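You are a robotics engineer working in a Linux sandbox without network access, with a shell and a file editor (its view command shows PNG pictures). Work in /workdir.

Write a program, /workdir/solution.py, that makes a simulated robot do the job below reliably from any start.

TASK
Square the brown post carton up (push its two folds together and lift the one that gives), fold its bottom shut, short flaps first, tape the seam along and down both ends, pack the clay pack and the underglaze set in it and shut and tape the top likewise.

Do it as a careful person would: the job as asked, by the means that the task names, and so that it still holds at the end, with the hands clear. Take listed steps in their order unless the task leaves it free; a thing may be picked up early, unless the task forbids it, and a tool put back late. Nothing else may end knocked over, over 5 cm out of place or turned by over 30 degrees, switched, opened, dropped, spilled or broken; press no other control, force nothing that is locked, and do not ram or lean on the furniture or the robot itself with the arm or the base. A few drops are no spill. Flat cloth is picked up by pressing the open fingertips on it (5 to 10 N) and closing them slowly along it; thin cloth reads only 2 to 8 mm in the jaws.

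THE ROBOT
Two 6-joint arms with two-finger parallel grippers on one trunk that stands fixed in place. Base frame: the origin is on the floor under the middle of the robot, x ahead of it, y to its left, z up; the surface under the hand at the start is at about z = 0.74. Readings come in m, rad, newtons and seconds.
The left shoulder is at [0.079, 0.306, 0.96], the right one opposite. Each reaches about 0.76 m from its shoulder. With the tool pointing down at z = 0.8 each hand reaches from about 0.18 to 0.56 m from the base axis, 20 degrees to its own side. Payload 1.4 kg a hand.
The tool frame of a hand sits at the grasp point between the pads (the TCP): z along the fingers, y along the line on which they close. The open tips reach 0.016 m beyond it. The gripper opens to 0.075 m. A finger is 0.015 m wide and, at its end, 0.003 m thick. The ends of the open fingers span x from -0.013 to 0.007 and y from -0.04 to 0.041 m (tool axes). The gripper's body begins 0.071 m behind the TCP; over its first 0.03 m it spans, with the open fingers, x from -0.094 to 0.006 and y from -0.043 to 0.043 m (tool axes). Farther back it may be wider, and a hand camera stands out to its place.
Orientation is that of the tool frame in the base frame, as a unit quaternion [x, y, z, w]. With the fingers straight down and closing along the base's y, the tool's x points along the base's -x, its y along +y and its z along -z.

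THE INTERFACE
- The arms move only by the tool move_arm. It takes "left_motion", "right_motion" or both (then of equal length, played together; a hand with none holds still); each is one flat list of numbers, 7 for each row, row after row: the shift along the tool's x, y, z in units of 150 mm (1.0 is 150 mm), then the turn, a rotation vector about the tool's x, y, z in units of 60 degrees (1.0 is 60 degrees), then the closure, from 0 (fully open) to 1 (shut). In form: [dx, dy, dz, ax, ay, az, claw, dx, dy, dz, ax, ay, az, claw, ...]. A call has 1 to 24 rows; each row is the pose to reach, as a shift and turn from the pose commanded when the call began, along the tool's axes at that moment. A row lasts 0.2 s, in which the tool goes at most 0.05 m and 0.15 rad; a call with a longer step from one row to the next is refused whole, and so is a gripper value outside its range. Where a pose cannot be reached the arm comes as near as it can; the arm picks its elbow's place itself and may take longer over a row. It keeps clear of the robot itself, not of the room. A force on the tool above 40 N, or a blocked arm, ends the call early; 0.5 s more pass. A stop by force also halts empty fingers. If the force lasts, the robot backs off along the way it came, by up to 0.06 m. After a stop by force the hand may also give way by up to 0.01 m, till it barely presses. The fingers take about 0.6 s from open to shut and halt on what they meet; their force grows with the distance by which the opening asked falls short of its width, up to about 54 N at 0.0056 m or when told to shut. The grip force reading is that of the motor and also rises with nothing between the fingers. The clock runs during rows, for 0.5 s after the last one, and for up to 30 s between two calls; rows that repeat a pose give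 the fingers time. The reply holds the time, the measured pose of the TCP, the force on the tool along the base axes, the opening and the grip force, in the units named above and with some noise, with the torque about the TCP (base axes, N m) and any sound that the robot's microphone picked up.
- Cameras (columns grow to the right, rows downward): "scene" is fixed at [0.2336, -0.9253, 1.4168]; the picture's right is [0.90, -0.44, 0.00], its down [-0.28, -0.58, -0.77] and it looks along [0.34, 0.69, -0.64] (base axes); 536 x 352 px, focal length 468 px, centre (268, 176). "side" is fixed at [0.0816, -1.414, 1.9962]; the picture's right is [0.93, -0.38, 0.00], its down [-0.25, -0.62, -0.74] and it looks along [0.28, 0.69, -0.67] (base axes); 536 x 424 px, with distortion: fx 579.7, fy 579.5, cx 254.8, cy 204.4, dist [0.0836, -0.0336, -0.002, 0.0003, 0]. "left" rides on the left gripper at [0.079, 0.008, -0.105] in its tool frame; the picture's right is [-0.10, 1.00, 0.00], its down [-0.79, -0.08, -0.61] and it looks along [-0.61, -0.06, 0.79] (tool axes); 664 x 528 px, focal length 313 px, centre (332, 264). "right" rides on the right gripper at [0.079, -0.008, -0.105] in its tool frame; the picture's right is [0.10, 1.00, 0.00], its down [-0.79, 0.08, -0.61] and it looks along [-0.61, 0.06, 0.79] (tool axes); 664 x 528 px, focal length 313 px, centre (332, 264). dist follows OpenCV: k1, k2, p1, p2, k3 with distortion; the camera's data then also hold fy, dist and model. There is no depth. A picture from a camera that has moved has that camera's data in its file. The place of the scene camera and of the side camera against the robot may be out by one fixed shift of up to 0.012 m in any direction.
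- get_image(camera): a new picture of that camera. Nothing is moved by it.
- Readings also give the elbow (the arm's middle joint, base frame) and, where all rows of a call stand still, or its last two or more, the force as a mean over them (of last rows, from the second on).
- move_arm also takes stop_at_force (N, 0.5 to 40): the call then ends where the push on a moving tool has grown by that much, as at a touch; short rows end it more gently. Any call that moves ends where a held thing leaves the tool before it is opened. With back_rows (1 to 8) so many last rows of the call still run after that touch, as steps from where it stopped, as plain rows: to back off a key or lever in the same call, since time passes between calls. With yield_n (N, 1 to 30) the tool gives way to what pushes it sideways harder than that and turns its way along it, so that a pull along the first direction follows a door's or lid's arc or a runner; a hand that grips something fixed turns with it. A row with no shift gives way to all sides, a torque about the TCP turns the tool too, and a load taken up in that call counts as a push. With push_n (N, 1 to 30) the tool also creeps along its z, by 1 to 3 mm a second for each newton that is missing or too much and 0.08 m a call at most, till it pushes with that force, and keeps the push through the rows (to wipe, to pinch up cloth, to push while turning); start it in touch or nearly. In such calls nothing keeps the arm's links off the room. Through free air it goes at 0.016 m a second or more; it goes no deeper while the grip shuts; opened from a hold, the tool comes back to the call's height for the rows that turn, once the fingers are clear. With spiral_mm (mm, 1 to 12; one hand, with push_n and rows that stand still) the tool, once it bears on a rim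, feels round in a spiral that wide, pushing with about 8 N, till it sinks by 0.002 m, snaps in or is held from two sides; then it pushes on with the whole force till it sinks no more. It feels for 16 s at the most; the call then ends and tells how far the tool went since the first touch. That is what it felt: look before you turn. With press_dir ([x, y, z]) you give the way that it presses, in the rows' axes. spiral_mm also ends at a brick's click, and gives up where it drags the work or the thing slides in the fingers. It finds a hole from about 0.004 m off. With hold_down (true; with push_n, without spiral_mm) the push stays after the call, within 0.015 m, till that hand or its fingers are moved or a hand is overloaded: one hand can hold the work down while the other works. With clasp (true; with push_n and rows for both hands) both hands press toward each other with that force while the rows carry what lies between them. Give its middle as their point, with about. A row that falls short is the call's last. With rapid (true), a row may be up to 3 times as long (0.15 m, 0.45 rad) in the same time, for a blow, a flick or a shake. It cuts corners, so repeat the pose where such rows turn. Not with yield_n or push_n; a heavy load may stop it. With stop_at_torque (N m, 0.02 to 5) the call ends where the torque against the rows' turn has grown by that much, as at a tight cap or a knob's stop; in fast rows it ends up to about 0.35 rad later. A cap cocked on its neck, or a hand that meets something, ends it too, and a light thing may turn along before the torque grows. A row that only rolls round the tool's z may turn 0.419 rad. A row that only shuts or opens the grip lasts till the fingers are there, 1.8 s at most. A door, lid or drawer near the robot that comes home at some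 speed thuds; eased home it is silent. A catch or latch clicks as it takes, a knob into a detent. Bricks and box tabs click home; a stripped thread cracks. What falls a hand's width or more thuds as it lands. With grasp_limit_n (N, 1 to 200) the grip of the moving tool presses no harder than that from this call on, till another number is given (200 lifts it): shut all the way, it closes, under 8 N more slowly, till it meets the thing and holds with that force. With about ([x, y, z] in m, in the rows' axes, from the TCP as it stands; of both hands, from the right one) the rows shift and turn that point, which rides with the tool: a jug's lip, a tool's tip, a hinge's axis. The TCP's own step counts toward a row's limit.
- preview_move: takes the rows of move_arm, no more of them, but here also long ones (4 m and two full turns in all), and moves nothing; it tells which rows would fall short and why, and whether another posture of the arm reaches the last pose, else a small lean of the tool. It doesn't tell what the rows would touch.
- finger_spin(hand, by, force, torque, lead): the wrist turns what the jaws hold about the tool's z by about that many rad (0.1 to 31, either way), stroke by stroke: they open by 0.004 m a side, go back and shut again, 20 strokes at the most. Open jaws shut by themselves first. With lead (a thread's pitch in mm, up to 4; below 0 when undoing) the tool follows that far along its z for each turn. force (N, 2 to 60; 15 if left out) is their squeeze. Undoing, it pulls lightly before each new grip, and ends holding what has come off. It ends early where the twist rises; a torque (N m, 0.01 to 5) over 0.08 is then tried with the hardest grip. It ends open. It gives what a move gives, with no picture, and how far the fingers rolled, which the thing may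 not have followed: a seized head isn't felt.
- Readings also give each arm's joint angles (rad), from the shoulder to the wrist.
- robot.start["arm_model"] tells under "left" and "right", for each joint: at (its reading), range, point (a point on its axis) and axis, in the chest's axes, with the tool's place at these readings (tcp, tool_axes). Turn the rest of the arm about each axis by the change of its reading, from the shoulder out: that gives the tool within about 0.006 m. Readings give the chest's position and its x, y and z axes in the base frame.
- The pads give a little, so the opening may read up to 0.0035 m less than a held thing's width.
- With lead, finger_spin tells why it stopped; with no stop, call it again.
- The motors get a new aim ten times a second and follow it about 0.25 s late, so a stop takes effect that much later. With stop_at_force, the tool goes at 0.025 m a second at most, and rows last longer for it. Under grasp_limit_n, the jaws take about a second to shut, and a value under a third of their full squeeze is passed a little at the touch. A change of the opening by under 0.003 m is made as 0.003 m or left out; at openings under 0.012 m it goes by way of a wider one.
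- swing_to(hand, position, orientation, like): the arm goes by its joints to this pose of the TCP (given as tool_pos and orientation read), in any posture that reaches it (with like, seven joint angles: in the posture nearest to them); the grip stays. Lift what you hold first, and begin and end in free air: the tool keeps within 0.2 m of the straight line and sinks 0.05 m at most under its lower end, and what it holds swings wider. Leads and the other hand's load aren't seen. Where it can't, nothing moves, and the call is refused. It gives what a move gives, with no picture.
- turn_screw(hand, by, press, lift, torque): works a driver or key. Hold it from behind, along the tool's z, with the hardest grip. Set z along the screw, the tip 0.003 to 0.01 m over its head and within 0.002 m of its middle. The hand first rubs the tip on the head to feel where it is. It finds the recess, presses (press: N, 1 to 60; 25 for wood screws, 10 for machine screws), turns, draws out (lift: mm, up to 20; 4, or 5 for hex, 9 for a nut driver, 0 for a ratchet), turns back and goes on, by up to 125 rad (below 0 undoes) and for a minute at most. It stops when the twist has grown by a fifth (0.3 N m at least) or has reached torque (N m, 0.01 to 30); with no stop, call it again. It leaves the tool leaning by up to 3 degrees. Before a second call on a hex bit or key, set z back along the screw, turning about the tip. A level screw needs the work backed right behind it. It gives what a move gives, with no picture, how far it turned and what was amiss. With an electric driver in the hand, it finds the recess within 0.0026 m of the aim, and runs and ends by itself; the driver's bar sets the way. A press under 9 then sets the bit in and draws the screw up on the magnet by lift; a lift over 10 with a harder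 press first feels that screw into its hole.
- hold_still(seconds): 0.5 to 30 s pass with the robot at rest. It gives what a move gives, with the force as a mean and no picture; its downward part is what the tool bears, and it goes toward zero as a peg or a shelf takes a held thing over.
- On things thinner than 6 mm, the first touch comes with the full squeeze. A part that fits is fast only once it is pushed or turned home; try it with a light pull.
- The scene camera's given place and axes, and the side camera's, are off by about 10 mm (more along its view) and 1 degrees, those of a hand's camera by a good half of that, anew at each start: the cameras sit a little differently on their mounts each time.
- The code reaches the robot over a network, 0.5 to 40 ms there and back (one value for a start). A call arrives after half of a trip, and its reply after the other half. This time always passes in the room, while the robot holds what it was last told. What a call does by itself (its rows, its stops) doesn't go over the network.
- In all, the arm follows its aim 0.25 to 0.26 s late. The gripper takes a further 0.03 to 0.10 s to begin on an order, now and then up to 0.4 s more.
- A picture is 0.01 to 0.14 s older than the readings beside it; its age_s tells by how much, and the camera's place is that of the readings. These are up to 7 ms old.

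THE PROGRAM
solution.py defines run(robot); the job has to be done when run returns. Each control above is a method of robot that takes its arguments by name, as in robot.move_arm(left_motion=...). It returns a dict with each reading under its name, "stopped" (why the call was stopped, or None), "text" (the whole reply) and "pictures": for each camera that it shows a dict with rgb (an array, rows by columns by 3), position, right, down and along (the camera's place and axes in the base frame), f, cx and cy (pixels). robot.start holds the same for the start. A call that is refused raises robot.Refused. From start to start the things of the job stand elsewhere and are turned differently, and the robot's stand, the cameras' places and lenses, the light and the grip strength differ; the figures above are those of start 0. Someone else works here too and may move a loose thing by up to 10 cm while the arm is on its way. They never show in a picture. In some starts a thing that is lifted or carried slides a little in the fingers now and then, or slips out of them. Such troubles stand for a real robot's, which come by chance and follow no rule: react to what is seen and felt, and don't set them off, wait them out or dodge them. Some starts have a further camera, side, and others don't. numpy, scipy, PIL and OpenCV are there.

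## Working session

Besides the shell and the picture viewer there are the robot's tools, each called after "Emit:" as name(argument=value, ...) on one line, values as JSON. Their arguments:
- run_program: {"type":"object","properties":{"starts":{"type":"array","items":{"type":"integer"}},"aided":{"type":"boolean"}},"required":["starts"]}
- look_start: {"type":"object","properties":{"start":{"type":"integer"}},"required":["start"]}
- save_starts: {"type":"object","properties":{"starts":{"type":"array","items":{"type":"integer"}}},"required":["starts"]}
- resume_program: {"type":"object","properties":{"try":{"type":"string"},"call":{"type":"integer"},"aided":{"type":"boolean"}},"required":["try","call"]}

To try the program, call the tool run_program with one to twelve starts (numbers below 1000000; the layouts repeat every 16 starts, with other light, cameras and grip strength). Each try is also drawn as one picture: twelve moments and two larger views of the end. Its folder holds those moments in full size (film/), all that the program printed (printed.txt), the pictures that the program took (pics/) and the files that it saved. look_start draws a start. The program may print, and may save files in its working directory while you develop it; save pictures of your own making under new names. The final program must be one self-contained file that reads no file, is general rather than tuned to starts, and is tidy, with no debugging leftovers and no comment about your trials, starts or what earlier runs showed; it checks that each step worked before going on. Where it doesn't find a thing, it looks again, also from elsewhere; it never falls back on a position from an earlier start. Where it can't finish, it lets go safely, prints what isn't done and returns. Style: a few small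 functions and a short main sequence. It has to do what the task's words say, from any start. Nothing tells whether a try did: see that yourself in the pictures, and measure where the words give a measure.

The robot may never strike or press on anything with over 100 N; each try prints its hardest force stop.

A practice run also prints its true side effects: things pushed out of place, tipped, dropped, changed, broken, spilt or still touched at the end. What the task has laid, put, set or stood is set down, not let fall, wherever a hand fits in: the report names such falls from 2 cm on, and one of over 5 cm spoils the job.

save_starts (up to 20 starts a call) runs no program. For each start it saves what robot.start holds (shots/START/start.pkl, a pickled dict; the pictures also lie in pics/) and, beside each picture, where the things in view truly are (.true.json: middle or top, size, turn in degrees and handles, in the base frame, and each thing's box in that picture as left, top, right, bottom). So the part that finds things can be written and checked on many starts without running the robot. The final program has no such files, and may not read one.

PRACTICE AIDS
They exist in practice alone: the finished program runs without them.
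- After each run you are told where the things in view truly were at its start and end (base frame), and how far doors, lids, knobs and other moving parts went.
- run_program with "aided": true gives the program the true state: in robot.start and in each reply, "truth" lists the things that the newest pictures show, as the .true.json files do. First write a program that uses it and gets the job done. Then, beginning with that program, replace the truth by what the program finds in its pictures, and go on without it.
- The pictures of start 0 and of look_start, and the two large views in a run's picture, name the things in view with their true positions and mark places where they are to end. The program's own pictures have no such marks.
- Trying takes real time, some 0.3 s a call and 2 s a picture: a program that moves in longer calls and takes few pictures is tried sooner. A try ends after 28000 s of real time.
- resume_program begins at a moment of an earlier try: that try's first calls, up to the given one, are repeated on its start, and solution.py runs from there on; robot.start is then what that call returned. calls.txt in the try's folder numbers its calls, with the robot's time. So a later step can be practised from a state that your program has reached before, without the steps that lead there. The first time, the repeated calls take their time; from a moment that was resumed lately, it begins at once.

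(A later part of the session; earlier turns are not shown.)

```bash
cd /workdir/src; cat p3_vision.py p4_find.py
```

```text
# ---------------------------------------------------------------- fitting shapes to pictures

GRID = np.stack(np.meshgrid(np.arange(0.15, 0.85, 0.004), np.arange(-0.9, 0.6, 0.004), [0], indexing="ij"), -1)[:, :, 0]


def sample(image, at, mode=cv2.INTER_LINEAR):
    return cv2.remap(image, at.astype(np.float32), None, mode)


def share(views, masks, points):
    """For each point, the share of the pictures that have it in their mask."""
    hits = seen = 0.0
    for view, mask in zip(views, masks):
        at = view.project(points)
        hits, seen = hits + sample(mask & view.free, at, cv2.INTER_NEAREST), seen + sample(view.free, at, cv2.INTER_NEAREST)
    return hits / np.maximum(seen, min(len(views), 2))


def block(low, high):
    """The six faces of a box."""
    corners = np.array([[(low, high)[i >> k & 1][k] for k in range(3)] for i in range(8)], float)
    return corners[[[0, 2, 3, 1], [4, 5, 7, 6], [0, 1, 5, 4], [2, 6, 7, 3], [0, 4, 6, 2], [1, 3, 7, 5]]]


def sides(faces):
    return np.stack([faces, np.roll(faces, -1, 1)], 2).reshape(-1, 2, 3)


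def hidden(points, faces, eye):
    """Which points lie behind one of the faces."""
    a, b = faces[:, 1] - faces[:, 0], faces[:, 3] - faces[:, 0]
    M = inv(np.stack([a, b, np.cross(a, b)], 2))
    start, way = np.einsum("fij,fj->fi", M, eye - faces[:, 0]), np.einsum("fij,pj->pfi", M, points - eye)
    t = -start[:, 2] / (way[..., 2] + 1e-12)
    inside = (abs(start[:, :2] + t[..., None] * way[..., :2] - 0.5) < 0.5).all(2)
    return (inside & (t > 0) & (t < 1 - 0.002 / norm(points - eye, axis=1)[:, None])).any(1)


def nearest_edges(view, points, along, reach):
    """Where the picture has an edge across from each point, its normal, its weight, and whether it is in view."""
    at = view.project(points)
    way = unit(view.project(points + 0.01 * along) - at + 1e-9)
    normal, s = way[:, ::-1] * [1, -1], np.arange(-reach - 1.5, reach + 2)
    line = at[:, None] + s[:, None] * normal[:, None]
    step = norm(np.diff(sum(sample(view.tone, line + k * way[:, None]) for k in (-2, 0, 2)) / 3, axis=1), axis=2)
    a, b, c, s = step[:, :-2], step[:, 1:-1], step[:, 2:], s[2:-1] - 0.5
    peak = (b >= a) & (b >= c)
    best = np.arange(len(at)), (peak * np.minimum(b, 0.12) * np.exp(-(s / reach)**2)).argmax(1)
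    shift = (s + np.clip(0.5 * (a - c) / np.minimum(a - 2 * b + c, -1e-6), -0.5, 0.5))[best]
    in_view = sample(view.free, line, cv2.INTER_NEAREST).min(1)
    return at + shift[:, None] * normal, normal, in_view * (peak * np.clip(b / 0.04 - 0.25, 0, 1))[best], in_view


class Marks:
    """Points on a thing's edges, each paired with the nearest edge in the pictures."""

    def __init__(self, thing, views, T, joints, reach):
        ends, faces = put(T, thing.edges(joints)), put(T, thing.faces(joints))
        counts = np.maximum(norm(ends[:, 1] - ends[:, 0], axis=1) / 0.006, 1).astype(int)
        self.thing, self.views, self.edge = thing, views, np.repeat(np.arange(len(counts)), counts)
        self.part = np.concatenate([(np.arange(n) + 0.5) / n for n in counts])[:, None]
        points, along = self.points(T, joints), (ends[:, 1] - ends[:, 0])[self.edge]
        self.shown = [~hidden(points, faces, view.C[:3, 3]) for view in views]
        self.at, self.normals, self.weights, self.in_view = map(np.concatenate, zip(*(
            nearest_edges(view, points[k], along[k], reach) for view, k in zip(views, self.shown))))

    def points(self, T, joints):
        a, b = put(T, self.thing.edges(joints))[self.edge].swapaxes(0, 1)
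        return a + self.part * (b - a)

    def misses(self, T, joints):
        points = self.points(T, joints)
        at = np.vstack([view.project(points[k]) for view, k in zip(self.views, self.shown)])
        return ((at - self.at) * self.normals).sum(1)


class Thing:
    """A thing with a pose T, the angles of its joints, and a body of four-sided faces."""
    joints, least_fill, least_sharp, sure = np.zeros(0), 0.4, 0.35, True

    @property
    def middle(self):
        return put(self.T, self.painted(self.joints)).mean((0, 1))

    def painted(self, joints):
        """The faces that have the thing's colour."""
        return self.faces(joints)

    def rests(self):
        """The ways in which the thing may lie after a fall."""
        return []

    def adopt(self, T, joints):
        self.T, self.joints, self.sure = T, joints, True

    def rested(self, T):
        """The pose let down onto the table."""
        return moved(T, -put(T, self.faces(self.joints))[..., 2].min() * Z)

    def edges(self, joints):
        return sides(self.faces(joints))

    def changed(self, x):
        """The pose and the joints after a shift, a turn about the middle and a change of the joints."""
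        return pose(self.T[:3, 3] + x[:3], rot(x[3:6]) @ self.T[:3, :3]), self.joints + x[6:]

    def mask(self, view):
        return cv2.morphologyEx(view.mask(self.colour), cv2.MORPH_CLOSE, np.ones((9, 9)))

    def cover(self, x, views, masks):
        """How many pixels of the silhouettes have the thing's colour, and how many there are."""
        T, joints = self.changed(x)
        faces, hits, area = put(T, self.painted(joints)), 0, 1
        for view, (mask, free) in zip(views, masks):
            inside = np.zeros_like(mask)
            for face in ((view.project(faces) - 1) / 3 * 16).astype(np.int32):
                cv2.fillConvexPoly(inside, face, 1, shift=4)
            hits, area = hits + cv2.countNonZero(inside & mask), area + cv2.countNonZero(inside & free)
        return hits, area

    def overlap(self, views, masks, spread):
        """The change that lays the silhouettes best on the thing's colour."""
        def score(x):
            hits, area = self.cover(x, views, masks)
            return hits - 0.6 * self.least_fill * area - 3 * norm(x / (spread + 1e-9))**2

        rng, x = np.random.default_rng(0), 0 * spread
        best = score(x)
        for size in np.geomspace(1, 0.02, 200 * np.count_nonzero(spread)):
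            trial = np.clip(x + size * spread * rng.normal(size=len(x)) * (rng.random(len(x)) < 0.5), -2.5 * spread, 2.5 * spread)
            if (better := score(trial)) > best:
                x, best = trial, better
        return x

    def snap(self, views, start, spread):
        """The change that lays the edges best on those of the pictures, and the share that then fit."""
        def misses(x):
            return marks.misses(*self.changed(start + x * spread))

        x = 0 * start
        for reach in (8, 5, 3, 2):
            marks = Marks(self, views, *self.changed(start + x * spread), reach)
            x = solve(misses, x, 0.1 * marks.weights, [reach / 4] * 4)
        return start + x * spread, marks.weights @ (abs(misses(x)) < 1.5) / (marks.in_view.sum() + 20)

    def fit(self, views, spread=(0.02, 0.02, 0, 0, 0, 0.3)):
        """Fit the thing to the pictures near where it is thought to be; tell whether it is there."""
        spread = np.pad(spread, (0, 6 + len(self.joints) - len(spread)))
        few, fits = views[::len(views) // 12 | 1], []
        masks = [((self.mask(view) & view.free)[1::3, 1::3], view.free[1::3, 1::3]) for view in few]
        for start in 0 * spread, self.overlap(few, masks, spread):
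            x, sharp = self.snap(views, start, spread / 3)
            fits.append((np.divide(*self.cover(x, few, masks)), sharp, x))
        self.filled, self.sharp, x = max(fits, key=lambda fit: fit[0] + fit[1])
        if self.filled < self.least_fill or self.sharp < self.least_sharp:
            return False
        self.T, self.joints = self.changed(x)
        return True

    def seek(self, views, table):
        """Put the thing where the pictures show most of its colour on the table."""
        votes = share(views, [self.mask(view) for view in views], GRID + self.middle * Z) * table
        votes = cv2.GaussianBlur(votes, (0, 0), self.radius / 0.004)
        self.T = moved(self.T, GRID.reshape(-1, 3)[votes.argmax()] - self.middle * [1, 1, 0])


class Pack(Thing):
    radius, squeeze = 0.02, 25

    def __init__(self, name, size, colour, weight):
        self.name, self.size, self.colour, self.weight = name, np.array(size), colour, weight
        self.T = pose(size[2] / 2 * Z)

    def adopt(self, T, joints):
        """A pack on its side counts as a narrower and taller one."""
        if T[2, 2] < 0.5:
            self.size = self.size[[0, 2, 1]]
        super().adopt(level(T[:3, 3], heading(T)), joints)

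    def faces(self, joints):
        return block(-self.size / 2, self.size / 2)

    def rests(self):
        return [self.rested(level(0 * Z, yaw) @ pose(0 * Z, rot(roll * X))) for roll in rad([0, 90]) for yaw in rad([0, 60, 120])]

    def mask(self, view):
        mask = cv2.morphologyEx(view.mask(self.colour), cv2.MORPH_OPEN, np.ones((3, 3)))
        label = view.mask(WHITE) & cv2.dilate(mask, np.ones((25, 25)))
        mask = cv2.morphologyEx(mask | label, cv2.MORPH_CLOSE, np.ones((19, 19)))
        for patch in cv2.findContours(mask, cv2.RETR_EXTERNAL, cv2.CHAIN_APPROX_SIMPLE)[0]:
            cv2.fillConvexPoly(mask, cv2.convexHull(patch), 1)
        return mask

    def grasps(self, *tilts):
        """Tool poses across the pack, in its frame, that lean so many degrees toward the camera."""
        return [level(0 * Z, turn) @ tip([shift, 0, self.size[2] / 2 - 0.024], rot(-rad(tilt) * Y) @ -Z, -X)
                for turn in (0, np.pi) for tilt in tilts for shift in (0, -0.015, 0.015)]


def ring(radius, z):
    """Points round the tape gun's axle."""
    return np.array([[0.035, 0.0085, z] + radius * rot(turn * Z) @ X for turn in rad(np.arange(0, 360, 18))])


def disc(points):
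    return points.reshape(4, -1, 3).swapaxes(0, 1)


class Gun(Thing):
    """The tape gun: x runs from the red handle to the roller, z along the axle from the side plate to the red hub."""
    name, colour, radius, weight, squeeze = "tape gun", RED, 0.04, 4.1, 200
    least_fill, least_sharp, size = 0.65, 0.45, np.array([0.123, 0.022, 0.035])
    ROLLER, HANDLE = np.array([0.1415, -0.0505, 0]), block([-0.155, -0.027, -0.016], [-0.032, -0.006, 0.016])
    PLATE = np.array([[[-0.039, 0.02, -0.029], [0.067, 0.021, -0.029], [0.15, -0.058, -0.029], [-0.039, -0.037, -0.029]]])
    HUB, RIMS = ring(0.037, 0.027), np.array([ring(0.0545, 0.025), ring(0.0545, -0.025)])
    BODY = np.vstack([HANDLE, PLATE, *map(disc, RIMS), np.hstack([sides(RIMS[:1]), sides(RIMS[1:])[:, ::-1]])])
    EDGES = np.vstack([sides(faces) for faces in (HANDLE, PLATE, RIMS, HUB[None])])

    def __init__(self):
        self.T = pose(0.029 * Z)

    @property
    def flat(self):
        return self.T[2, 2] > 0.7

    def faces(self, joints):
        return self.BODY

    def edges(self, joints):
        return self.EDGES

    def painted(self, joints):
        return np.vstack([self.HANDLE, disc(self.HUB)]) if self.flat else self.HANDLE

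    def lain(self, roll, slope, yaws):
        """Poses on the table, rolled about the handle and with the roller sloping up."""
        return [self.rested(pose(0 * Z, rot(rad(yaw) * Z) @ rot(-rad(slope) * Y) @ rot(rad(roll) * X))) for yaw in yaws]

    def rests(self):
        return [T for lie in ((0, 0), (180, 0), (90, 7), (-90, 21), (-90, -48)) for T in self.lain(*lie, range(0, 360, 45))]


class Carton(Thing):
    """The carton: x along the seam, y along the tube, z across it.

    Its joints are the angle between two walls, the four bottom flaps (toward -y) and the four top flaps.
    Of each four, the first and third are the long ones.
    """
    name, colour, radius, least_fill, least_sharp = "carton", CARD, 0.08, 0.88, 0.25
    WALL, BOTTOM, TOP = 0, np.arange(1, 5), np.arange(5, 9)

    def __init__(self):
        self.T, self.joints = level(0.078 * Z, -np.pi / 2), np.r_[rad(2), np.zeros(8)]

    @property
    def frame(self):
        """The frame of u, v and up, on the table under the carton."""
        return level(self.T[:3, 3] * [1, 1, 0], wrap(heading(self.T) + np.pi / 2, np.pi) - np.pi / 2)

    @property
    def lid(self):
        """The same axes, in the middle of the standing carton's upper face."""
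        return level(put(self.T, 0.075 * np.cos(self.joints[0]) * X) + 0.0535 * Z, heading(self.frame))

    @property
    def top_up(self):
        return self.T[2, 1] > 0

    @property
    def upper(self):
        """The joints of the flaps that point up."""
        return self.TOP if self.top_up else self.BOTTOM

    @property
    def long_flaps(self):
        """Of these, the near and the far long one."""
        return self.upper[[0, 2] if self.T[0, 2] > 0 else [2, 0]]

    def faces(self, joints):
        slant = np.cos(joints[0]) * X + np.sin(joints[0]) * Z
        ways = np.array([X, slant, -X, -slant])[:, None]
        out = ways[..., ::-1] * [1, 0, -1]
        corners = np.cumsum([[-0.11, 0, -0.075], 0.22 * X, 0.15 * slant, -0.22 * X, -0.15 * slant], 0)
        lines = np.stack([corners[:-1], corners[1:]], 1) + 0.003 * out + 0.0015 * ways * [[-1], [1]]
        half = np.array([0.0505, 0.047, 0.0505, 0.047])[:, None, None] * Y
        faces = [np.hstack([lines - half, (lines + half)[:, ::-1]])]
        for end, angles in ((-1, joints[self.BOTTOM]), (1, joints[self.TOP])):
            cos, sin = np.cos(angles)[:, None, None], np.sin(angles)[:, None, None]
            hinge = lines + end * half + 0.003 * (ways * [[1], [-1]] + (cos - 1) * out + sin * end * Y)
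            faces.append(np.hstack([hinge, (hinge + 0.0762 * (cos * end * Y - sin * out))[:, ::-1]]))
        return np.vstack(faces)


def find_table(bot, views):
    """Learn the table's grey in each camera, and where its edges are."""
    for arm in bot.arms:
        spots = [(view, view.project(GRID[60:110:2, 60:280:2])) for view in views if view.arm is arm]
        colours = np.vstack([sample(view.rgb, at)[sample(view.free, at) > 0] for view, at in spots])
        arm.grey = np.median(colours[colours[:, 2] > 0.85 * colours[:, 0]], 0)
    top = (share(views, [view.mask(GREY) for view in views], GRID) > 0.6).astype(np.uint8)
    _, parts, sizes, _ = cv2.connectedComponentsWithStats(cv2.morphologyEx(top, cv2.MORPH_OPEN, np.ones((3, 3))))
    top = parts == 1 + sizes[1:, -1].argmax()
    bot.front = GRID[top.sum(1) > 50, 0, 0].min()
    x, y, _ = GRID.transpose(2, 0, 1)
    ys = y[0, (top & (x < bot.front + 0.25)).sum(0) > 12]
    bot.left_edge = ys.max()
    bot.table = (x > bot.front) & (x < bot.front + 0.4) & (y > ys.min() - 0.05) & (y < ys.max())


def match(thing, views, guesses, spread, sharp=0, table=None):
    """Take the best fit from some guesses, which may lie anywhere on the table if that is given; tell whether there is one."""
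    found, before = [], (thing.T, thing.joints)
    for thing.T in guesses:
        if table is not None:
            thing.seek(views, table)
        if thing.fit(views, spread) and thing.sharp > sharp:
            found.append((thing.filled + thing.sharp, thing.T, thing.joints))
        thing.T, thing.joints = before
    if found:
        thing.adopt(*max(found, key=lambda fit: fit[0])[1:])
    return bool(found)


def find(bot, thing, views, guesses, spread=(0.04, 0.04, 0, 0, 0, 0.6)):
    if not match(thing, views, guesses, spread, table=bot.table):
        raise Trouble(f"the {thing.name} was not found")


def tie_arms(bot, views, calibration):
    """Bring both arms to agree on where the things lie: first on the carton, which each finds for itself."""
    marks = []
    for arm in bot.arms:
        carton, own = Carton(), [view for view in views if view.arm is arm]
        find(bot, carton, own, [carton.T], [0.03, 0.03, 0.02, 0.03, 0.03, 0.8])
        marks.append(Marks(bot.carton, own, carton.T, carton.joints, 3))
    bot.carton.T = level([*carton.T[:2, 3], bot.carton.T[2, 3]], heading(carton.T))
    for widths in [100, 30], [10, 3, 1]:
        calibration.refine([bot.carton], marks, widths)
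    for thing in bot.things[1:]:
        find(bot, thing, views, [level(thing.T[:3, 3], yaw) for yaw in rad([0, 30, 120, 240])])
    for reach in 5, 3:
        marks = [Marks(thing, views, thing.T, thing.joints, reach) for thing in bot.things]
        calibration.refine(bot.things, marks, [reach / 4] * 4)


def get_bearings(bot):
    bot.carton, bot.gun = Carton(), Gun()
    bot.packs = [Pack("clay pack", [0.1, 0.052, 0.034], GREEN, 3), Pack("underglaze set", [0.12, 0.045, 0.036], PURPLE, 1.5)]
    bot.things = [bot.carton, bot.gun, *bot.packs]
    views = survey(bot)
    calibration = Calibration(bot, views)
    find_table(bot, views)
    tie_arms(bot, views, calibration)
    find_table(bot, views)
    bot.gun.home = bot.gun.T


EYES = (0.28, 0.25, 0.31), (0.42, 0.3, 0.33), (0.24, 0.15, 0.36)


def gaze(arm, target, eye):
    """The joint angles from which the hand's camera sees the target, from high up on its own side."""
    eye = np.array([eye[0], -arm.side * np.clip(eye[1] - arm.side * target[1], 0.15, 0.5), eye[2]])
    way = unit(target - eye)
    return arm.reach(tip(eye, way + 0.2 * unit(np.cross(way, np.cross(way, Z))), -Z))


def look(bot, thing, bends=(), guesses=()):
    """Find a thing anew, first where it should be, then on the whole table; bends tell how unsure its joints are."""
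    thing.views, guesses, middle = [], guesses or [thing.T], thing.middle
    arms = [arm for arm in bot.arms if -arm.side * middle[1] > -0.1 - 2 * thing.radius]

    def glance(arms, target, eye):
        for arm in arms:
            arm.claw = 0.0
        with suppress(Trouble):
            bot.swing({arm: gaze(arm, target, eye) for arm in arms})
        thing.views += [View(arm) for arm in arms]

    def search():
        find(bot, thing, thing.views, thing.rests() or guesses, [0.04, 0.04, 0, 0, 0, 0.6, *bends])

    for eye in EYES:
        glance(arms, middle, eye)
        if thing.sure and match(thing, thing.views, guesses, [0.02, 0.02, 0, 0, 0, 0.3, *bends], 0.42):
            return
    with suppress(Trouble):
        return search()
    for y, eye in zip((0.25, 0, -0.25), EYES):
        glance(bot.arms, np.array([bot.front + 0.2, y, 0]), eye)
    search()
```

```bash
cd /workdir/src; cat p5_hands.py p6_square.py p7_fold.py
```

```text
# ---------------------------------------------------------------- handling

def poke(arm, p, pitch=rad(58)):
    """The tool pose with the fingertips at p, pointing down and away from the shoulder."""
    out = unit((p - arm.base[:3, 3]) * [1, 1, 0])
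    return tip(p, np.cos(pitch) * out - np.sin(pitch) * Z, -Z)


def raised(T, height):
    return moved(T, max(height - put(T, TIPS)[2], 0) * Z)


def travel(bot, goals, height):
    """Take the hands up to a height, across, and down to their poses."""
    bot.move({arm: [raised(arm.T, height)] for arm in goals})
    bot.swing({arm: arm.reach(raised(T, height)) for arm, T in goals.items()})
    bot.move({arm: [T] for arm, T in goals.items()})


def lift_off(bot, arms, height=0.12):
    bot.move({arm: [moved(arm.T, height * Z)] for arm in arms})


def touch_down(bot, goals):
    """Lower the fingertips till they rest on what lies at their poses; give the poses where they do."""
    bot.settle({arm: moved(T, 0.008 * Z) for arm, T in goals.items()}, step=0.02)
    bot.move({arm: [moved(T, -0.007 * Z)] for arm, T in goals.items()}, step=0.005)
    return {arm: moved(T, (put(arm.T, TIPS) - put(T, TIPS)) * Z) for arm, T in goals.items()}


def steer(bot, start, end, points, press):
    """Press fingertips on points of a thing and slide it over the table from one frame to another."""
    def poses(part):
        return {arm: poke(arm, put(blend(start, end, part), np.array(p))) for arm, p in points.items()}

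    for arm in points:
        arm.claw = 1.0
    travel(bot, {arm: moved(T, 0.03 * Z) for arm, T in poses(0).items()}, max(p[2] for p in points.values()) + 0.1)
    touch_down(bot, poses(0))
    bot.move({arm: [T] for arm, T in poses(0).items()}, {arm: -press * Z for arm in points})
    for part in np.linspace(0.25, 1, 4):
        ways = {arm: [poses(part - 0.125)[arm], T] for arm, T in poses(part).items()}
        pulls = {arm: press * (0.4 * unit(put(b, TIPS) - put(a, TIPS)) - Z) for arm, (a, b) in ways.items()}
        bot.move(ways, pulls, step=0.012)
    lift_off(bot, points)


def clearance(bot, T, other):
    """How far the open hand stays from another pack, and from the furniture beside the table."""
    fingers = np.array([[x, y, 0] for x in (-0.015, 0.007) for y in (-0.043, 0.043)])
    bulk = np.array([[0.1, 0, -0.105], *([x, y, -0.075] for x in (-0.1, 0.01) for y in (-0.1, 0.1))])
    beside = (put(T, bulk) - [bot.front + 0.23, bot.left_edge - 0.01, 0.11]) * [-1, -1, 1]
    return min((abs(put(inv(other.T) @ T, fingers)) - other.size / 2)[:, :2].max(1).min(), beside.max(1).min())


def best_grasp(arm, pack, grasps):
    """The grasp that is in reach, upright and clear of other things."""
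    other = next(p for p in arm.bot.packs if p is not pack)
    return max(grasps, key=lambda G: min(arm.margin(pack.T @ G), 0.05) * 4 - 0.3 * (1 + G[2, 2])
               - abs(put(G, TIPS)[0]) + 15 * min(clearance(arm.bot, pack.T @ G, other), 0.008))


def pick(arm, thing, grasp):
    """Take a thing off the table."""
    bot, arm.claw, before = arm.bot, 0.0, thing.T
    travel(bot, {arm: moved(thing.T @ grasp, 0.1 * Z)}, 0.24)
    thing.sure = False
    if not thing.fit([View(arm)], [0.02, 0.02, 0.006, 0, 0, 0.3]) or not near(before, thing.T, 0.025, rad(15)):
        raise Trouble(f"the {thing.name} is no longer where it was")
    thing.T = thing.rested(thing.T)
    T = thing.T @ grasp
    bot.settle({arm: moved(T, 0.045 * Z)})
    bot.settle({arm: T}, step=0.015)
    if arm.short_of(T) > 0.008:
        raise Trouble(f"the fingers did not get round the {thing.name}")
    arm.grip(1.0, thing.squeeze)
    thing.width = arm.width
    if abs(thing.width - abs(grasp[:3, 1]) @ thing.size) > 0.007:
        arm.grip(0.0)
        raise Trouble(f"the {thing.name} is not in the fingers")
    arm.holds, thing.hand = thing, grasp @ screw(between(T, arm.T) * [1, 0, 1, 0, 1, 0])
    arm.load = thing.weight, inv(thing.hand)[:3, 3]
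    arm.move(moved(arm.T, 0.05 * Z), step=0.02)


def set_down(arm, place, claw=0.0):
    """Lower the held thing to a pose and let go of it."""
    bot, thing = arm.bot, arm.holds
    T = place @ thing.hand
    bot.settle({arm: moved(T, 0.02 * Z)}, step=0.02)
    if arm.short_of(moved(T, 0.02 * Z)) > 0.012:
        raise Trouble(f"something is in the way of the {thing.name}")
    arm.load = 0.0, TIPS
    arm.move(moved(T, -0.004 * Z), step=0.006)
    arm.move(arm.T)
    arm.grip(claw)
    arm.holds, thing.T, thing.sure = None, place, True
    arm.move(moved(arm.T, -0.08 * place[:3, :3] @ unit(thing.hand[:3, 2] * [0, 1, 1])), step=0.015)


def carry(arm, place, height, claw=0.0):
    """Take the held thing to a place on the table."""
    travel(arm.bot, {arm: moved(place @ arm.holds.hand, 0.05 * Z)}, height)
    set_down(arm, place, claw)
    lift_off(arm.bot, [arm])


def withdraw(bot):
    """Get both hands up and free, whatever they were doing; what they hold goes back to its place."""
    for arm in bot.arms[::-1]:
        with suppress(Trouble):
            if arm.holds:
                arm.grip(1.0, arm.holds.squeeze)
            if arm.holds and arm.width > arm.holds.width - 0.006:
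                arm.move(raised(moved(arm.T, 0.15 * Z), 0.27), step=0.025)
                carry(arm, arm.holds.T, 0.24)
        arm.holds, arm.load = None, (0.0, TIPS)
        with suppress(Trouble):
            arm.grip(min(arm.claw, 0.7))
        with suppress(Trouble):
            back = arm.T @ pose(-0.04 * Z)
            arm.move(raised(back, 0.1), raised(back, 0.29), step=0.025)


def until(bot, done, act, check, what, tries=4):
    """Act and check till it is done."""
    for _ in range(tries):
        if done():
            return
        try:
            act()
        except Trouble as trouble:
            print(f"{what}: {trouble}")
            withdraw(bot)
        check()
    if not done():
        raise Trouble(f"{what} did not work")


# ---------------------------------------------------------------- making room and squaring up

def flat_spot(bot):
    return level([max(0.47, bot.front + 0.15), max(bot.gun.T[1, 3] + 0.44, -0.025), 0], -np.pi / 2)


def berths(bot):
    """The two places in the table's near left corner where the packs wait, lying crosswise."""
    return [level([bot.front + depth, min(bot.left_edge - 0.065, 0.33), 0], np.pi / 2) for depth in (0.055, 0.15)]


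def parked(bot, pack):
    return abs(wrap(heading(pack.T) - np.pi / 2, np.pi)) < rad(15) and any(norm((B - pack.T)[:2, 3]) < 0.025 for B in berths(bot))


def camera_left(pack, place):
    """The place, or the same turned end for end, so that the hand which holds the pack has its camera to the left."""
    return max(place, place @ level(0 * Z, np.pi), key=lambda P: (P @ pack.hand)[1, 0])


def park(bot, pack):
    """Move a pack to a berth; from out of reach, first draw it nearer."""
    arm, other = bot.left, next(p for p in bot.packs if p is not pack)
    grasp = best_grasp(arm, pack, pack.grasps(8, 15, 25, 35))
    if arm.margin(pack.T @ grasp) < -0.05:
        nearer = 0.11 * unit((arm.base[:3, 3] - pack.T[:3, 3]) * [1, 1, 0])
        return steer(bot, pack.T, moved(pack.T, nearer), {arm: pack.size * Z / 2 - 0.06 * nearer @ pack.T[:3, :3]}, 4.5)
    berth = max(berths(bot), key=lambda B: norm((B - other.T)[:2, 3]))
    pick(arm, pack, grasp)
    carry(arm, camera_left(pack, moved(berth, pack.size * Z / 2)), 0.07)


def make_room(bot):
    """Put the packs aside and slide the flat carton to where both hands reach it."""
    carton, spot = bot.carton, flat_spot(bot)
    for pack in sorted(bot.packs, key=lambda p: -p.T[1, 3]):
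        until(bot, lambda: parked(bot, pack), lambda: park(bot, pack), lambda: look(bot, pack),
              f"moving the {pack.name} aside", 5)
    look(bot, carton)
    points = {bot.left: [-0.06, -0.02, 0.007], bot.right: [0.2, -0.02, 0.011]}
    until(bot, lambda: near(carton.frame, spot, 0.025, rad(7)), lambda: steer(bot, carton.frame, spot, points, 5),
          lambda: look(bot, carton), "sliding the carton into reach")


def lift_fold(bot, furthest, seconds):
    """Hold the left fold's layer down by its flap, lift the right fold and push it toward the left one."""
    left, right, F = bot.left, bot.right, bot.carton.frame

    def holder(v, z):
        return F @ tip([0.02, v, z], [0.1, 0.66, -0.75], -X)

    def lifter(u, z):
        return F @ tip([u, -0.025, z], [-0.55, 0.3, -0.75], -Y)

    def arc(angle):
        return lifter(0.11 + 0.13 * np.cos(angle) + 0.005 * np.sin(angle), 0.003 + 0.125 * np.sin(angle) - 0.01 * np.cos(angle))

    left.claw = right.claw = 1.0
    travel(bot, {left: holder(-0.14, 0.03), right: lifter(0.278, 0.03)}, 0.22)
    rest = touch_down(bot, {left: holder(-0.14, 0), right: lifter(0.278, 0)})
    zl, zr = (put(rest[arm], TIPS)[2] for arm in bot.arms)
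    for v in np.linspace(-0.138, -0.118, 5):
        bot.settle({left: holder(v, zl + 0.0045)})
    left.move(holder(-0.118, zl + 0.0015), force=-9 * Z)
    bot.settle({right: lifter(0.275, zr + 0.001)})
    right.move(lifter(0.245, zr + 0.001), step=0.005)
    way = [arc(angle) for angle in np.linspace(rad(10), furthest, 14)]
    right.move(*way, step=0.01)
    see(bot, 'over')
    bot.wait(seconds)
    right.move(*way[:4:-1], lifter(0.28, 0.12), step=0.02)
    left.move(holder(-0.125, 0.015), holder(-0.18, 0.06), step=0.015)
    bot.move({arm: [raised(arm.T, 0.24)] for arm in bot.arms})


def square_up(bot):
    """Open the carton into a tube. Folded card springs back, so it is bent well past square."""
    carton, furthest = bot.carton, rad(138)

    def bend():
        nonlocal furthest
        if carton.joints[carton.WALL] > rad(60):
            furthest = min(furthest + rad(89) - carton.joints[carton.WALL], rad(155))
        lift_fold(bot, furthest, 20)
        carton.joints[carton.WALL] = rad(85)

    until(bot, lambda: carton.joints[carton.WALL] > rad(86), bend, lambda: look(bot, carton, [0.6]), "squaring the carton up", 6)


# ---------------------------------------------------------------- turning over and folding

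def work_spot(bot, y):
    return level([max(0.45, bot.front + 0.1), y + min(bot.left_edge - 0.305, 0), 0], -np.pi / 2)


def tilt(angle):
    """The turn about u that tips a thing away from the robot."""
    return pose(0 * Z, rot(-angle * X))


def lying(carton):
    return abs(carton.T[2, 2]) > 0.5


def pinch(arm, grasp):
    """Take a flap between the fingers."""
    arm.claw = 0.0
    travel(arm.bot, {arm: grasp @ pose(-0.06 * Z)}, 0.3)
    arm.bot.settle({arm: grasp}, step=0.015)
    arm.grip(1.0)
    see(arm.bot, f'pinch {arm.width}')
    if not 0.0005 < arm.width < 0.007:
        arm.grip(0.0)
        raise Trouble("the flap is not in the fingers")


def lift_by_flap(bot, spot):
    """Pinch a long flap and take the carton to a spot, where it stands with that flap up."""
    arm, carton = bot.right, bot.carton
    upright = inv(carton.frame) @ carton.T
    first, last, rest = rad(18), rad(77), np.pi / 2
    if not lying(carton):
        upright, first = tilt(-rest) @ upright, last
    upright[:3, 3] = 0

    def place(frame, angle):
        return carton.rested(frame @ tilt(angle) @ upright)

    def hand(T, bend=0):
        return T @ inv(upright) @ pose([0.01, -0.1, 0.0765]) @ tilt(bend) @ tip(0 * Z, [-0.57, 0.82, 0], X)

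    landed = place(spot, rest)
    pinch(arm, hand(carton.T, first - rest * (first == last)))
    way = [moved(hand(place(blend(carton.frame, spot, part), first + part * (last - first))), 0.01 * Z)
           for part in np.linspace(0, 1, 9)]
    carton.T = landed
    arm.move(*way, step=0.012)
    see(bot, 'hung')
    bot.settle({arm: hand(landed, last - rest)}, step=0.006)
    see(bot, 'down')
    arm.grip(0.5)
    arm.move(arm.T @ pose(-0.06 * Z), step=0.015)


def clasp_over(bot, splay=rad(17)):
    """Clasp the standing carton by its end walls and lay it down with its shut end away from the robot."""
    carton, spot = bot.carton, moved(work_spot(bot, -0.02), 0.025 * X)
    upright = pose(0 * Z, (inv(carton.frame) @ carton.T)[:3, :3])
    grip = inv(upright) @ pose(-0.045 * Y) @ tilt(rad(15))
    way = [carton.rested(blend(carton.frame, spot, min(1, 2 * part)) @ tilt(part * np.pi / 2) @ upright)
           for part in np.linspace(0, 1, 10)]

    def hand(arm, T, gap=0.113):
        return T @ grip @ tip(arm.side * gap * X, [-arm.side * np.cos(splay), np.sin(splay), 0], -Y)

    squeeze = {arm: -8 * arm.side * spot[:3, 0] for arm in bot.arms}
    bot.left.claw = bot.right.claw = 0.3
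    travel(bot, {arm: hand(arm, way[0], 0.16) for arm in bot.arms}, 0.26)
    bot.settle({arm: hand(arm, way[0], 0.122) for arm in bot.arms}, step=0.015)
    bot.move({arm: [hand(arm, way[0])] for arm in bot.arms}, squeeze, step=0.005)
    see(bot, 'clasp')
    carton.T = way[-1]
    bot.move({arm: [hand(arm, moved(T, 0.012 * Z)) for T in way] for arm in bot.arms}, squeeze, step=0.012)
    see(bot, 'turned')
    bot.move({arm: [hand(arm, carton.T)] for arm in bot.arms}, squeeze, step=0.004)
    bot.move({arm: [hand(arm, carton.T, 0.12)] for arm in bot.arms}, step=0.004)
    bot.move({arm: [hand(arm, moved(carton.T, up * Z), 0.17) for up in (0, 0.15)] for arm in bot.arms}, step=0.02)


def stand_up(bot, spot, top_up):
    """Stand the carton on a spot, with its top or its bottom up."""
    carton, before = bot.carton, bot.carton.T

    def right_way_up():
        return not lying(carton) and carton.top_up == top_up

    def turn():
        nonlocal before
        before = carton.T
        if lying(carton) or right_way_up():
            lift_by_flap(bot, spot)
        else:
            clasp_over(bot)

    until(bot, lambda: right_way_up() and near(carton.frame, spot, 0.03, rad(8)), turn,
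          lambda: look(bot, carton, [0.05], [carton.T, before]), "standing the carton up", 7)


def fold_short(bot):
    """Fold both short flaps in, and press them far into the carton so that they stay."""
    F = bot.carton.lid

    def hands(*points):
        return {arm: [F @ tip([arm.side * (0.11 - inward), 0, up], [-arm.side * np.cos(pitch), 0, -np.sin(pitch)], -Z)
                      for inward, up, pitch in points] for arm in bot.arms}

    arc = [(0.06 * np.sin(a) - 0.008 * np.cos(a), 0.003 + 0.06 * np.cos(a) + 0.008 * np.sin(a), rad(38) + 0.2 * a)
           for a in rad(np.arange(-30, 91, 15))]
    plunge = (0.04, -0.045, rad(68)), (0.035, -0.068, rad(68))
    bot.left.claw = bot.right.claw = 0.2
    travel(bot, {arm: T for arm, (T,) in hands((-0.06, 0.06, rad(35))).items()}, F[2, 3] + 0.12)
    bot.move(hands(*arc), step=0.012)
    see(bot, 'short 90')
    bot.move(hands(*plunge), step=0.012)
    see(bot, 'short in')
    bot.wait(20)
    bot.move(hands(plunge[0], (0.04, 0.04, rad(68)), (-0.03, 0.13, rad(50))), step=0.02)
    bot.carton.joints[bot.carton.upper[1::2]] = rad(88)


def fold_long(bot):
    """Bend the far long flap in by a pinch; while that hand holds the carton, push the near one in."""
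    left, right, carton = bot.left, bot.right, bot.carton
    F, push, brace = moved(work_spot(bot, -0.02), carton.lid[2, 3] * Z), 3 * X, -8 * Z
    start = carton.joints[carton.long_flaps[1]]

    def holder(part):
        hinge = blend(carton.lid, F, min(1, 2 * part)) @ pose([0, 0.0755, 0.002]) @ tilt(-start - part * (rad(78) - start))
        return hinge @ tip([0.082, 0, 0.04], [-0.9, 0, -0.42], Z)

    def pusher(angle, gap=0):
        out = 0.078 - 0.057 * np.sin(angle) + (0.005 + gap) * np.cos(angle)
        return F @ tip([0, -out, 0.007 + 0.057 * np.cos(angle) + gap * np.sin(angle)], [0.7, 0.38, -0.75], -Z)

    pinch(right, holder(0))
    right.move(holder(0.25), holder(0.5), force=-2 * Z, step=0.01)
    right.move(holder(0.75), holder(1), force=brace, step=0.01)
    see(bot, 'far')
    left.claw = 1.0
    travel(bot, {left: pusher(0, 0.025)}, F[2, 3] + 0.13)
    for angle in rad(np.minimum(np.arange(0, 111, 10), 94)):
        bot.move({left: [pusher(angle)], right: [holder(1)]}, {left: push, right: brace - push * [1, 1, 0]}, step=0.012)
        push, brace = push + 0.7 * left.spring(pusher(angle)), brace + 0.3 * right.spring(holder(1)) * [1, 1, 0]
        push *= min(1, 13 / norm(push))
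    see(bot, f'near {push.round()} {brace.round()}')
    bot.wait(15)
    left.move(pusher(rad(60)), pusher(rad(30), 0.01), moved(pusher(rad(30), 0.02), 0.08 * Z), step=0.012)
    right.move(holder(0.6), step=0.01)
    right.grip(0.6)
    right.move(right.T @ pose(-0.06 * Z), step=0.015)
    lift_off(bot, [right])
    carton.T = F @ inv(carton.lid) @ carton.T
    carton.joints[carton.long_flaps] = rad(46)


def bends(flaps):
    """How unsure the carton's joints are when these flaps have been moved."""
    spread = np.r_[0.05, np.zeros(8)]
    spread[flaps] = 0.4
    return spread


def shut_flaps(bot):
    carton = bot.carton
    short, long = carton.upper[1::2], carton.long_flaps
    until(bot, lambda: carton.joints[short].min() > rad(70), lambda: fold_short(bot),
          lambda: look(bot, carton, bends(short)), "folding the short flaps")
    ck(bot, 'short')
    until(bot, lambda: carton.joints[long].min() > rad(36), lambda: fold_long(bot),
          lambda: look(bot, carton, bends(long)), "folding the long flaps")
```

```bash
cd /workdir/src; cat p8_tape.py p9_pack.py; cat xa.py; cat o_t.py
```

```text
# ---------------------------------------------------------------- taping

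def across_handle(roll, lean, way, x=-0.085, depth=0.015):
    """A tool pose across the gun's handle, in the gun's frame."""
    return pose([x, -0.0165, 0], rot(roll * X)) @ tip(-depth * Z, [np.sin(lean), 0, -np.cos(lean)], way * X)


def shift_gun(bot, goal):
    """Take the gun as near to a pose as the wrist allows. If it is not lying on its side plate, roll it that way."""
    arm, gun, yaws = bot.right, bot.gun, range(0, 360, 10)
    grasps = [across_handle(roll, lean, way) for roll in rad([0, 90, 180, 270]) for lean in rad([0, 20, 35] + [55] * int(gun.T[2, 0] < -0.5)) for way in (1, -1)]
    if gun.flat:
        places = [goal @ level(0 * Z, rad(yaw)) for yaw in yaws]
    else:
        lies = gun.lain(-90, -48, yaws) + gun.lain(180, 0, [55]) if gun.T[2, 2] < -0.7 else gun.lain(25 * np.sign(gun.T[2, 1]), 0, yaws)
        places = [moved(T, bench(bot)[:3, 3] * [1, 1, 0] + [0.03, 0.04, 0]) for T in lies]

    def ease(choice):
        G, P = choice
        fitting = -0.1 * norm(between(goal, P)) if gun.flat else 0.2 * (P @ G)[:2, 2] @ [0.8, 0.6]
        return 2 * min(arm.margin(gun.T @ G), 0.05) + min(arm.margin(P @ G), 0.08) - 0.1 * (gun.T @ G)[2, 2] + fitting

    grasp, place = max(((G, P) for G in grasps if (gun.T @ G)[2, 2] < -0.6 for P in places), key=ease)
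    pick(arm, gun, grasp)
    carry(arm, place, *((0.07, 0.0) if gun.flat else (0.28, 0.33)))
    gun.sure = place[2, 2] > 0.99


def bench(bot):
    """Where the gun lies between two strips."""
    return level([max(0.47, bot.front + 0.14), max(bot.gun.home[1, 3] - 0.05, -0.48), 0.029], rad(45))


def lay_gun(bot, goal):
    gun = bot.gun
    look(bot, gun)
    until(bot, lambda: near(gun.T, goal, 0.03, rad(14)), lambda: shift_gun(bot, goal), lambda: look(bot, gun),
          "laying the tape gun in its place", 8)


def tidy_gun(bot):
    lay_gun(bot, bot.gun.home)


def hold_seam(bot):
    """Press both long flaps down near their left end."""
    left, carton, F = bot.left, bot.carton, bot.carton.lid
    angles = np.minimum(carton.joints[carton.long_flaps], np.pi / 2)
    slit, spring = 0.038 * np.diff(np.sin(angles))[0], np.cos(angles.mean()) * Z

    def over(height):
        return F @ tip([-0.068, -slit * min(height / 0.05, 1), height], [0.82, 0, -0.57], -Z)

    left.claw = 0.0
    travel(bot, {left: over(0.1)}, F[2, 3] + 0.12)
    bot.settle({left: over(0.08)})
    left.move(over(0.04), force=-5.5 * spring, step=0.01)
    left.claw = 0.3
    left.move(over(0.01), over(0.002), force=-18 * spring, step=0.01)
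    left.move(over(0.002), force=-13 * Z)
    see(bot, 'held')
    _, aside, up = put(inv(F) @ left.T, TIPS)
    if abs(aside) > 0.02 or up > 0.019:
        raise Trouble("the long flaps did not go down")


def roll_tape(bot):
    """Roll tape up the right end wall and along the seam to beyond its middle, and tear it off."""
    (left, arm), gun, F = bot.arms, bot.gun, bot.carton.lid
    hold, low = left.T, -0.048 if bot.carton.top_up else -0.06

    def roller(u, up, lean):
        R = rot(-rad(lean) * Y) @ np.column_stack([-Z, X, -Y])
        return F @ pose([u, 0, up], R) @ pose(-gun.ROLLER) @ gun.hand

    def roll(push, *points):
        """Move the roller while it pushes with a force that the left hand takes up; give where it has got to."""
        if bot.heard_snap:
            raise Trouble("the tape tore too early")
        forces = {arm: F[:3, :3] @ push, left: F[:3, :3] @ [-0.7 * push[0], 0, -13]}
        bot.move({arm: [roller(*p) for p in points], left: [hold] * len(points)}, forces, step=0.008)
        rep(bot, f'{np.round(push, 1)} {np.round(points[-1][:2], 3)}')
        return put(inv(F) @ arm.T @ inv(gun.hand), gun.ROLLER)

    aside, lift, bot.heard_snap = roller(0.22, 0.07 - F[2, 3], -10), 0.3, False
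    bot.swing({arm: arm.reach(aside)})
    bot.settle({arm: roller(0.15, low, -10)})
    roll([0, 0, 0], (0.128, low, -10))
    wall = roll([-4, 0, 0], (0.12, low, -10))[0]
    for up in -0.035, -0.022, -0.015:
        lift += 50 * (up - roll([-4, 0, lift], (wall, up, -4))[2])
    roll([-1, 0, 0], (wall + 0.006, 0.0, 0), (wall - 0.006, 0.013, 3))
    roll([-1, 0, -5], (wall - 0.008, 0.0115, 6))
    roll([-1, 0, -5], (0.06, 0.0115, 16), (-0.008, 0.0115, 13))
    roll([0, 0, 0], (-0.012, 0.06, 12), (0, 0.13, 10))
    arm.move(roller(0.22, 0.08, 0), aside)


def lay_strip(bot):
    arm, gun, carton = bot.right, bot.gun, bot.carton
    shut_flaps(bot)
    lay_gun(bot, bench(bot))
    hold_seam(bot)
    pick(arm, gun, across_handle(0, rad(20), 1, -0.0645, 0.02))
    arm.move(raised(arm.T, 0.09))
    roll_tape(bot)
    carton.joints[carton.upper] = np.pi / 2
    carry(arm, gun.T, 0.09)
    bot.left.move(moved(bot.left.T, 0.03 * Z), moved(bot.left.T, 0.12 * Z), step=0.015)


def taped(carton):
    """Whether the last pictures show tape on the seam from its middle to the right end, and down that end."""
    def contrast(view, points):
        across = put(carton.lid, np.array([[[u, v, up] for v in (-0.05, -0.008, 0.008, 0.05)] for u, up in points]))
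        tones = sample(view.tone, view.project(across))
        return tones[:, 1:3] - tones[:, ::3].mean(1, keepdims=True)

    seam, end = [[u, 0] for u in np.arange(0, 0.1, 0.01)], [[0.113, -down] for down in np.arange(0.01, 0.041, 0.005)]
    along = [contrast(view, seam)[..., 0].min(1) > 0.12 for view in carton.views]
    down = [norm(contrast(view, end), axis=2).min(1) > 0.07 for view in carton.views if view.arm.name == "right"]
    return min(np.any(along, 0).mean(), np.any(down, 0).mean()) > 0.8


def turn_round(bot, spot):
    """Slide the carton half a turn round, by fingertips on two corners of its upper face."""
    carton = bot.carton
    goal = spot if heading(carton.T) > 0 else spot @ level(0 * Z, np.pi)
    foot = lambda: level(carton.lid[:3, 3] * [1, 1, 0], heading(carton.T))

    def stroke():
        rest = wrap(heading(goal) - heading(carton.T) - 2) + 2
        start, end = foot(), level(spot[:3, 3], heading(carton.T) + min(rest, rad(95)))
        corners = [np.array([u, v, 0]) for u in (-0.092, 0.092) for v in (-0.057, 0.057)]
        corner = max(corners, key=lambda p: put(blend(start, end, 0.5), p)[1])
        steer(bot, start, end, {arm: -arm.side * corner + carton.lid[2, 3] * Z for arm in bot.arms}, 6 if carton.top_up else 4)
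        carton.T = end @ inv(start) @ carton.T

    until(bot, lambda: near(foot(), goal, 0.025, rad(9)), stroke, lambda: look(bot, carton), "turning the carton round", 6)


def tape_half(bot, loose):
    """Lay a strip over the right end. While the long flaps are loose, they spring up again if it fails."""
    carton = bot.carton

    def check():
        look(bot, carton)
        if loose and not taped(carton):
            carton.joints[carton.long_flaps] = rad(55)
            look(bot, carton, bends(carton.long_flaps))

    until(bot, lambda: taped(carton), lambda: lay_strip(bot), check, "taping", 6)
    carton.joints[carton.upper] = np.pi / 2
    ck(bot, f'strip{int(carton.top_up)}')


def tape_seam(bot):
    """Tape from the right end to past the middle, turn the carton round, and do the same again."""
    tape_half(bot, loose=True)
    turn_round(bot, work_spot(bot, -0.02))
    tape_half(bot, loose=False)


# ---------------------------------------------------------------- packing

def stow(bot, pack, v):
    """Lower a pack into the carton along a long wall. The hand only fits in with its camera to the left."""
    arm, F = bot.left, bot.carton.frame
    if not parked(bot, pack):
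        return park(bot, pack)
    pick(arm, pack, best_grasp(arm, pack, [G for G in pack.grasps(8) if abs(put(G, TIPS)[0]) < 0.001]))
    place = camera_left(pack, F @ pose([0.014, v, 0.007 + pack.size[2] / 2]) @ tilt(-2.5 * v))
    travel(bot, {arm: moved(place @ pack.hand, 0.2 * Z)}, 0.22)
    bot.settle({arm: moved(place @ pack.hand, 0.18 * Z)})
    see(bot, 'above')
    set_down(arm, place, 1 - (pack.width + 0.012) / 0.075)
    see(bot, 'in')
    arm.move(moved(arm.T, 0.17 * Z), step=0.02)


def inside(bot, pack):
    """Look down into the carton, twice if need be, and tell whether the pack is there."""
    arm, F = bot.left, bot.carton.frame
    floor = put(F, np.stack(np.meshgrid(np.arange(-0.1, 0.1, 0.005), np.arange(-0.065, 0.065, 0.005), [0.04]), -1)[:, :, 0])
    arm.claw = 0.0
    for u in -0.02, 0.06:
        bot.swing({arm: arm.reach(F @ tip([u, 0, 0.23], [-4 * u, 0, -1], -X))})
        view = View(arm)
        view.keep = 1
        print('inside', share([view], [pack.mask(view)], floor).mean())
        if share([view], [pack.mask(view)], floor).mean() > 0.02:
            return True
    return False


def pack_in(bot, pack, v):
    def check():
        look(bot, bot.carton)
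        pack.packed = inside(bot, pack)
        if not pack.packed:
            look(bot, pack)

    pack.packed = False
    look(bot, pack)
    until(bot, lambda: pack.packed, lambda: stow(bot, pack, v), check, f"packing the {pack.name}", 5)


def fill(bot):
    for pack, v in zip(bot.packs, (-0.03, 0.032)):
        pack_in(bot, pack, v)


def bottom_up(bot):
    stand_up(bot, work_spot(bot, -0.03), top_up=False)


def turn_over(bot):
    stand_up(bot, work_spot(bot, 0.02), top_up=True)


STEPS = [("finding the things", get_bearings), ("making room", make_room), ("squaring the carton up", square_up),
         ("standing it bottom up", bottom_up), ("folding its bottom shut", shut_flaps), ("taping its bottom", tape_seam),
         ("turning it over", turn_over), ("packing it", fill), ("folding its top shut", shut_flaps),
         ("taping its top", tape_seam), ("putting the tape gun back", tidy_gun)]


def run(robot):
    bot = Bot(robot)
    for k, (_, step) in enumerate(STEPS):
        try:
            step(bot)
        except Trouble as trouble:
            print(f"Stopped: {trouble}. Not done: {', '.join(what for what, _ in STEPS[k:])}.")
            withdraw(bot)
            return
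    with suppress(Trouble):
        bot.swing({arm: HOME for arm in bot.arms})
    print("The carton is packed, shut and taped.")
def run(robot):
    b = begin(robot); steps(b, *[s for _, s in STEPS][FIRST:])
    with suppress(Trouble): b.swing({arm: HOME for arm in b.arms})
    print('END', b.robot.n, round(b.robot.t))
FIRST = 0
from off import *
import off
for r in sys.argv[1:]:
    b,V=loadsurvey(r); off.survey=lambda b:V; t=time.time()
    ft=off.find_table
    def f(b,V): ft(b,V); print('  table',round(b.front,3),round(b.left_edge,3),GRID[b.table][:,1].min().round(3)+.05,end='')
    off.find_table=f
    try: get_bearings(b); print('\n',r,round(time.time()-t),*[f'{(x.T[:2,3]*1000).round()} {np.degrees(heading(x.T)):.0f}' for x in b.things])
    except Trouble as e: print(r,e)
    off.find_table=ft
```

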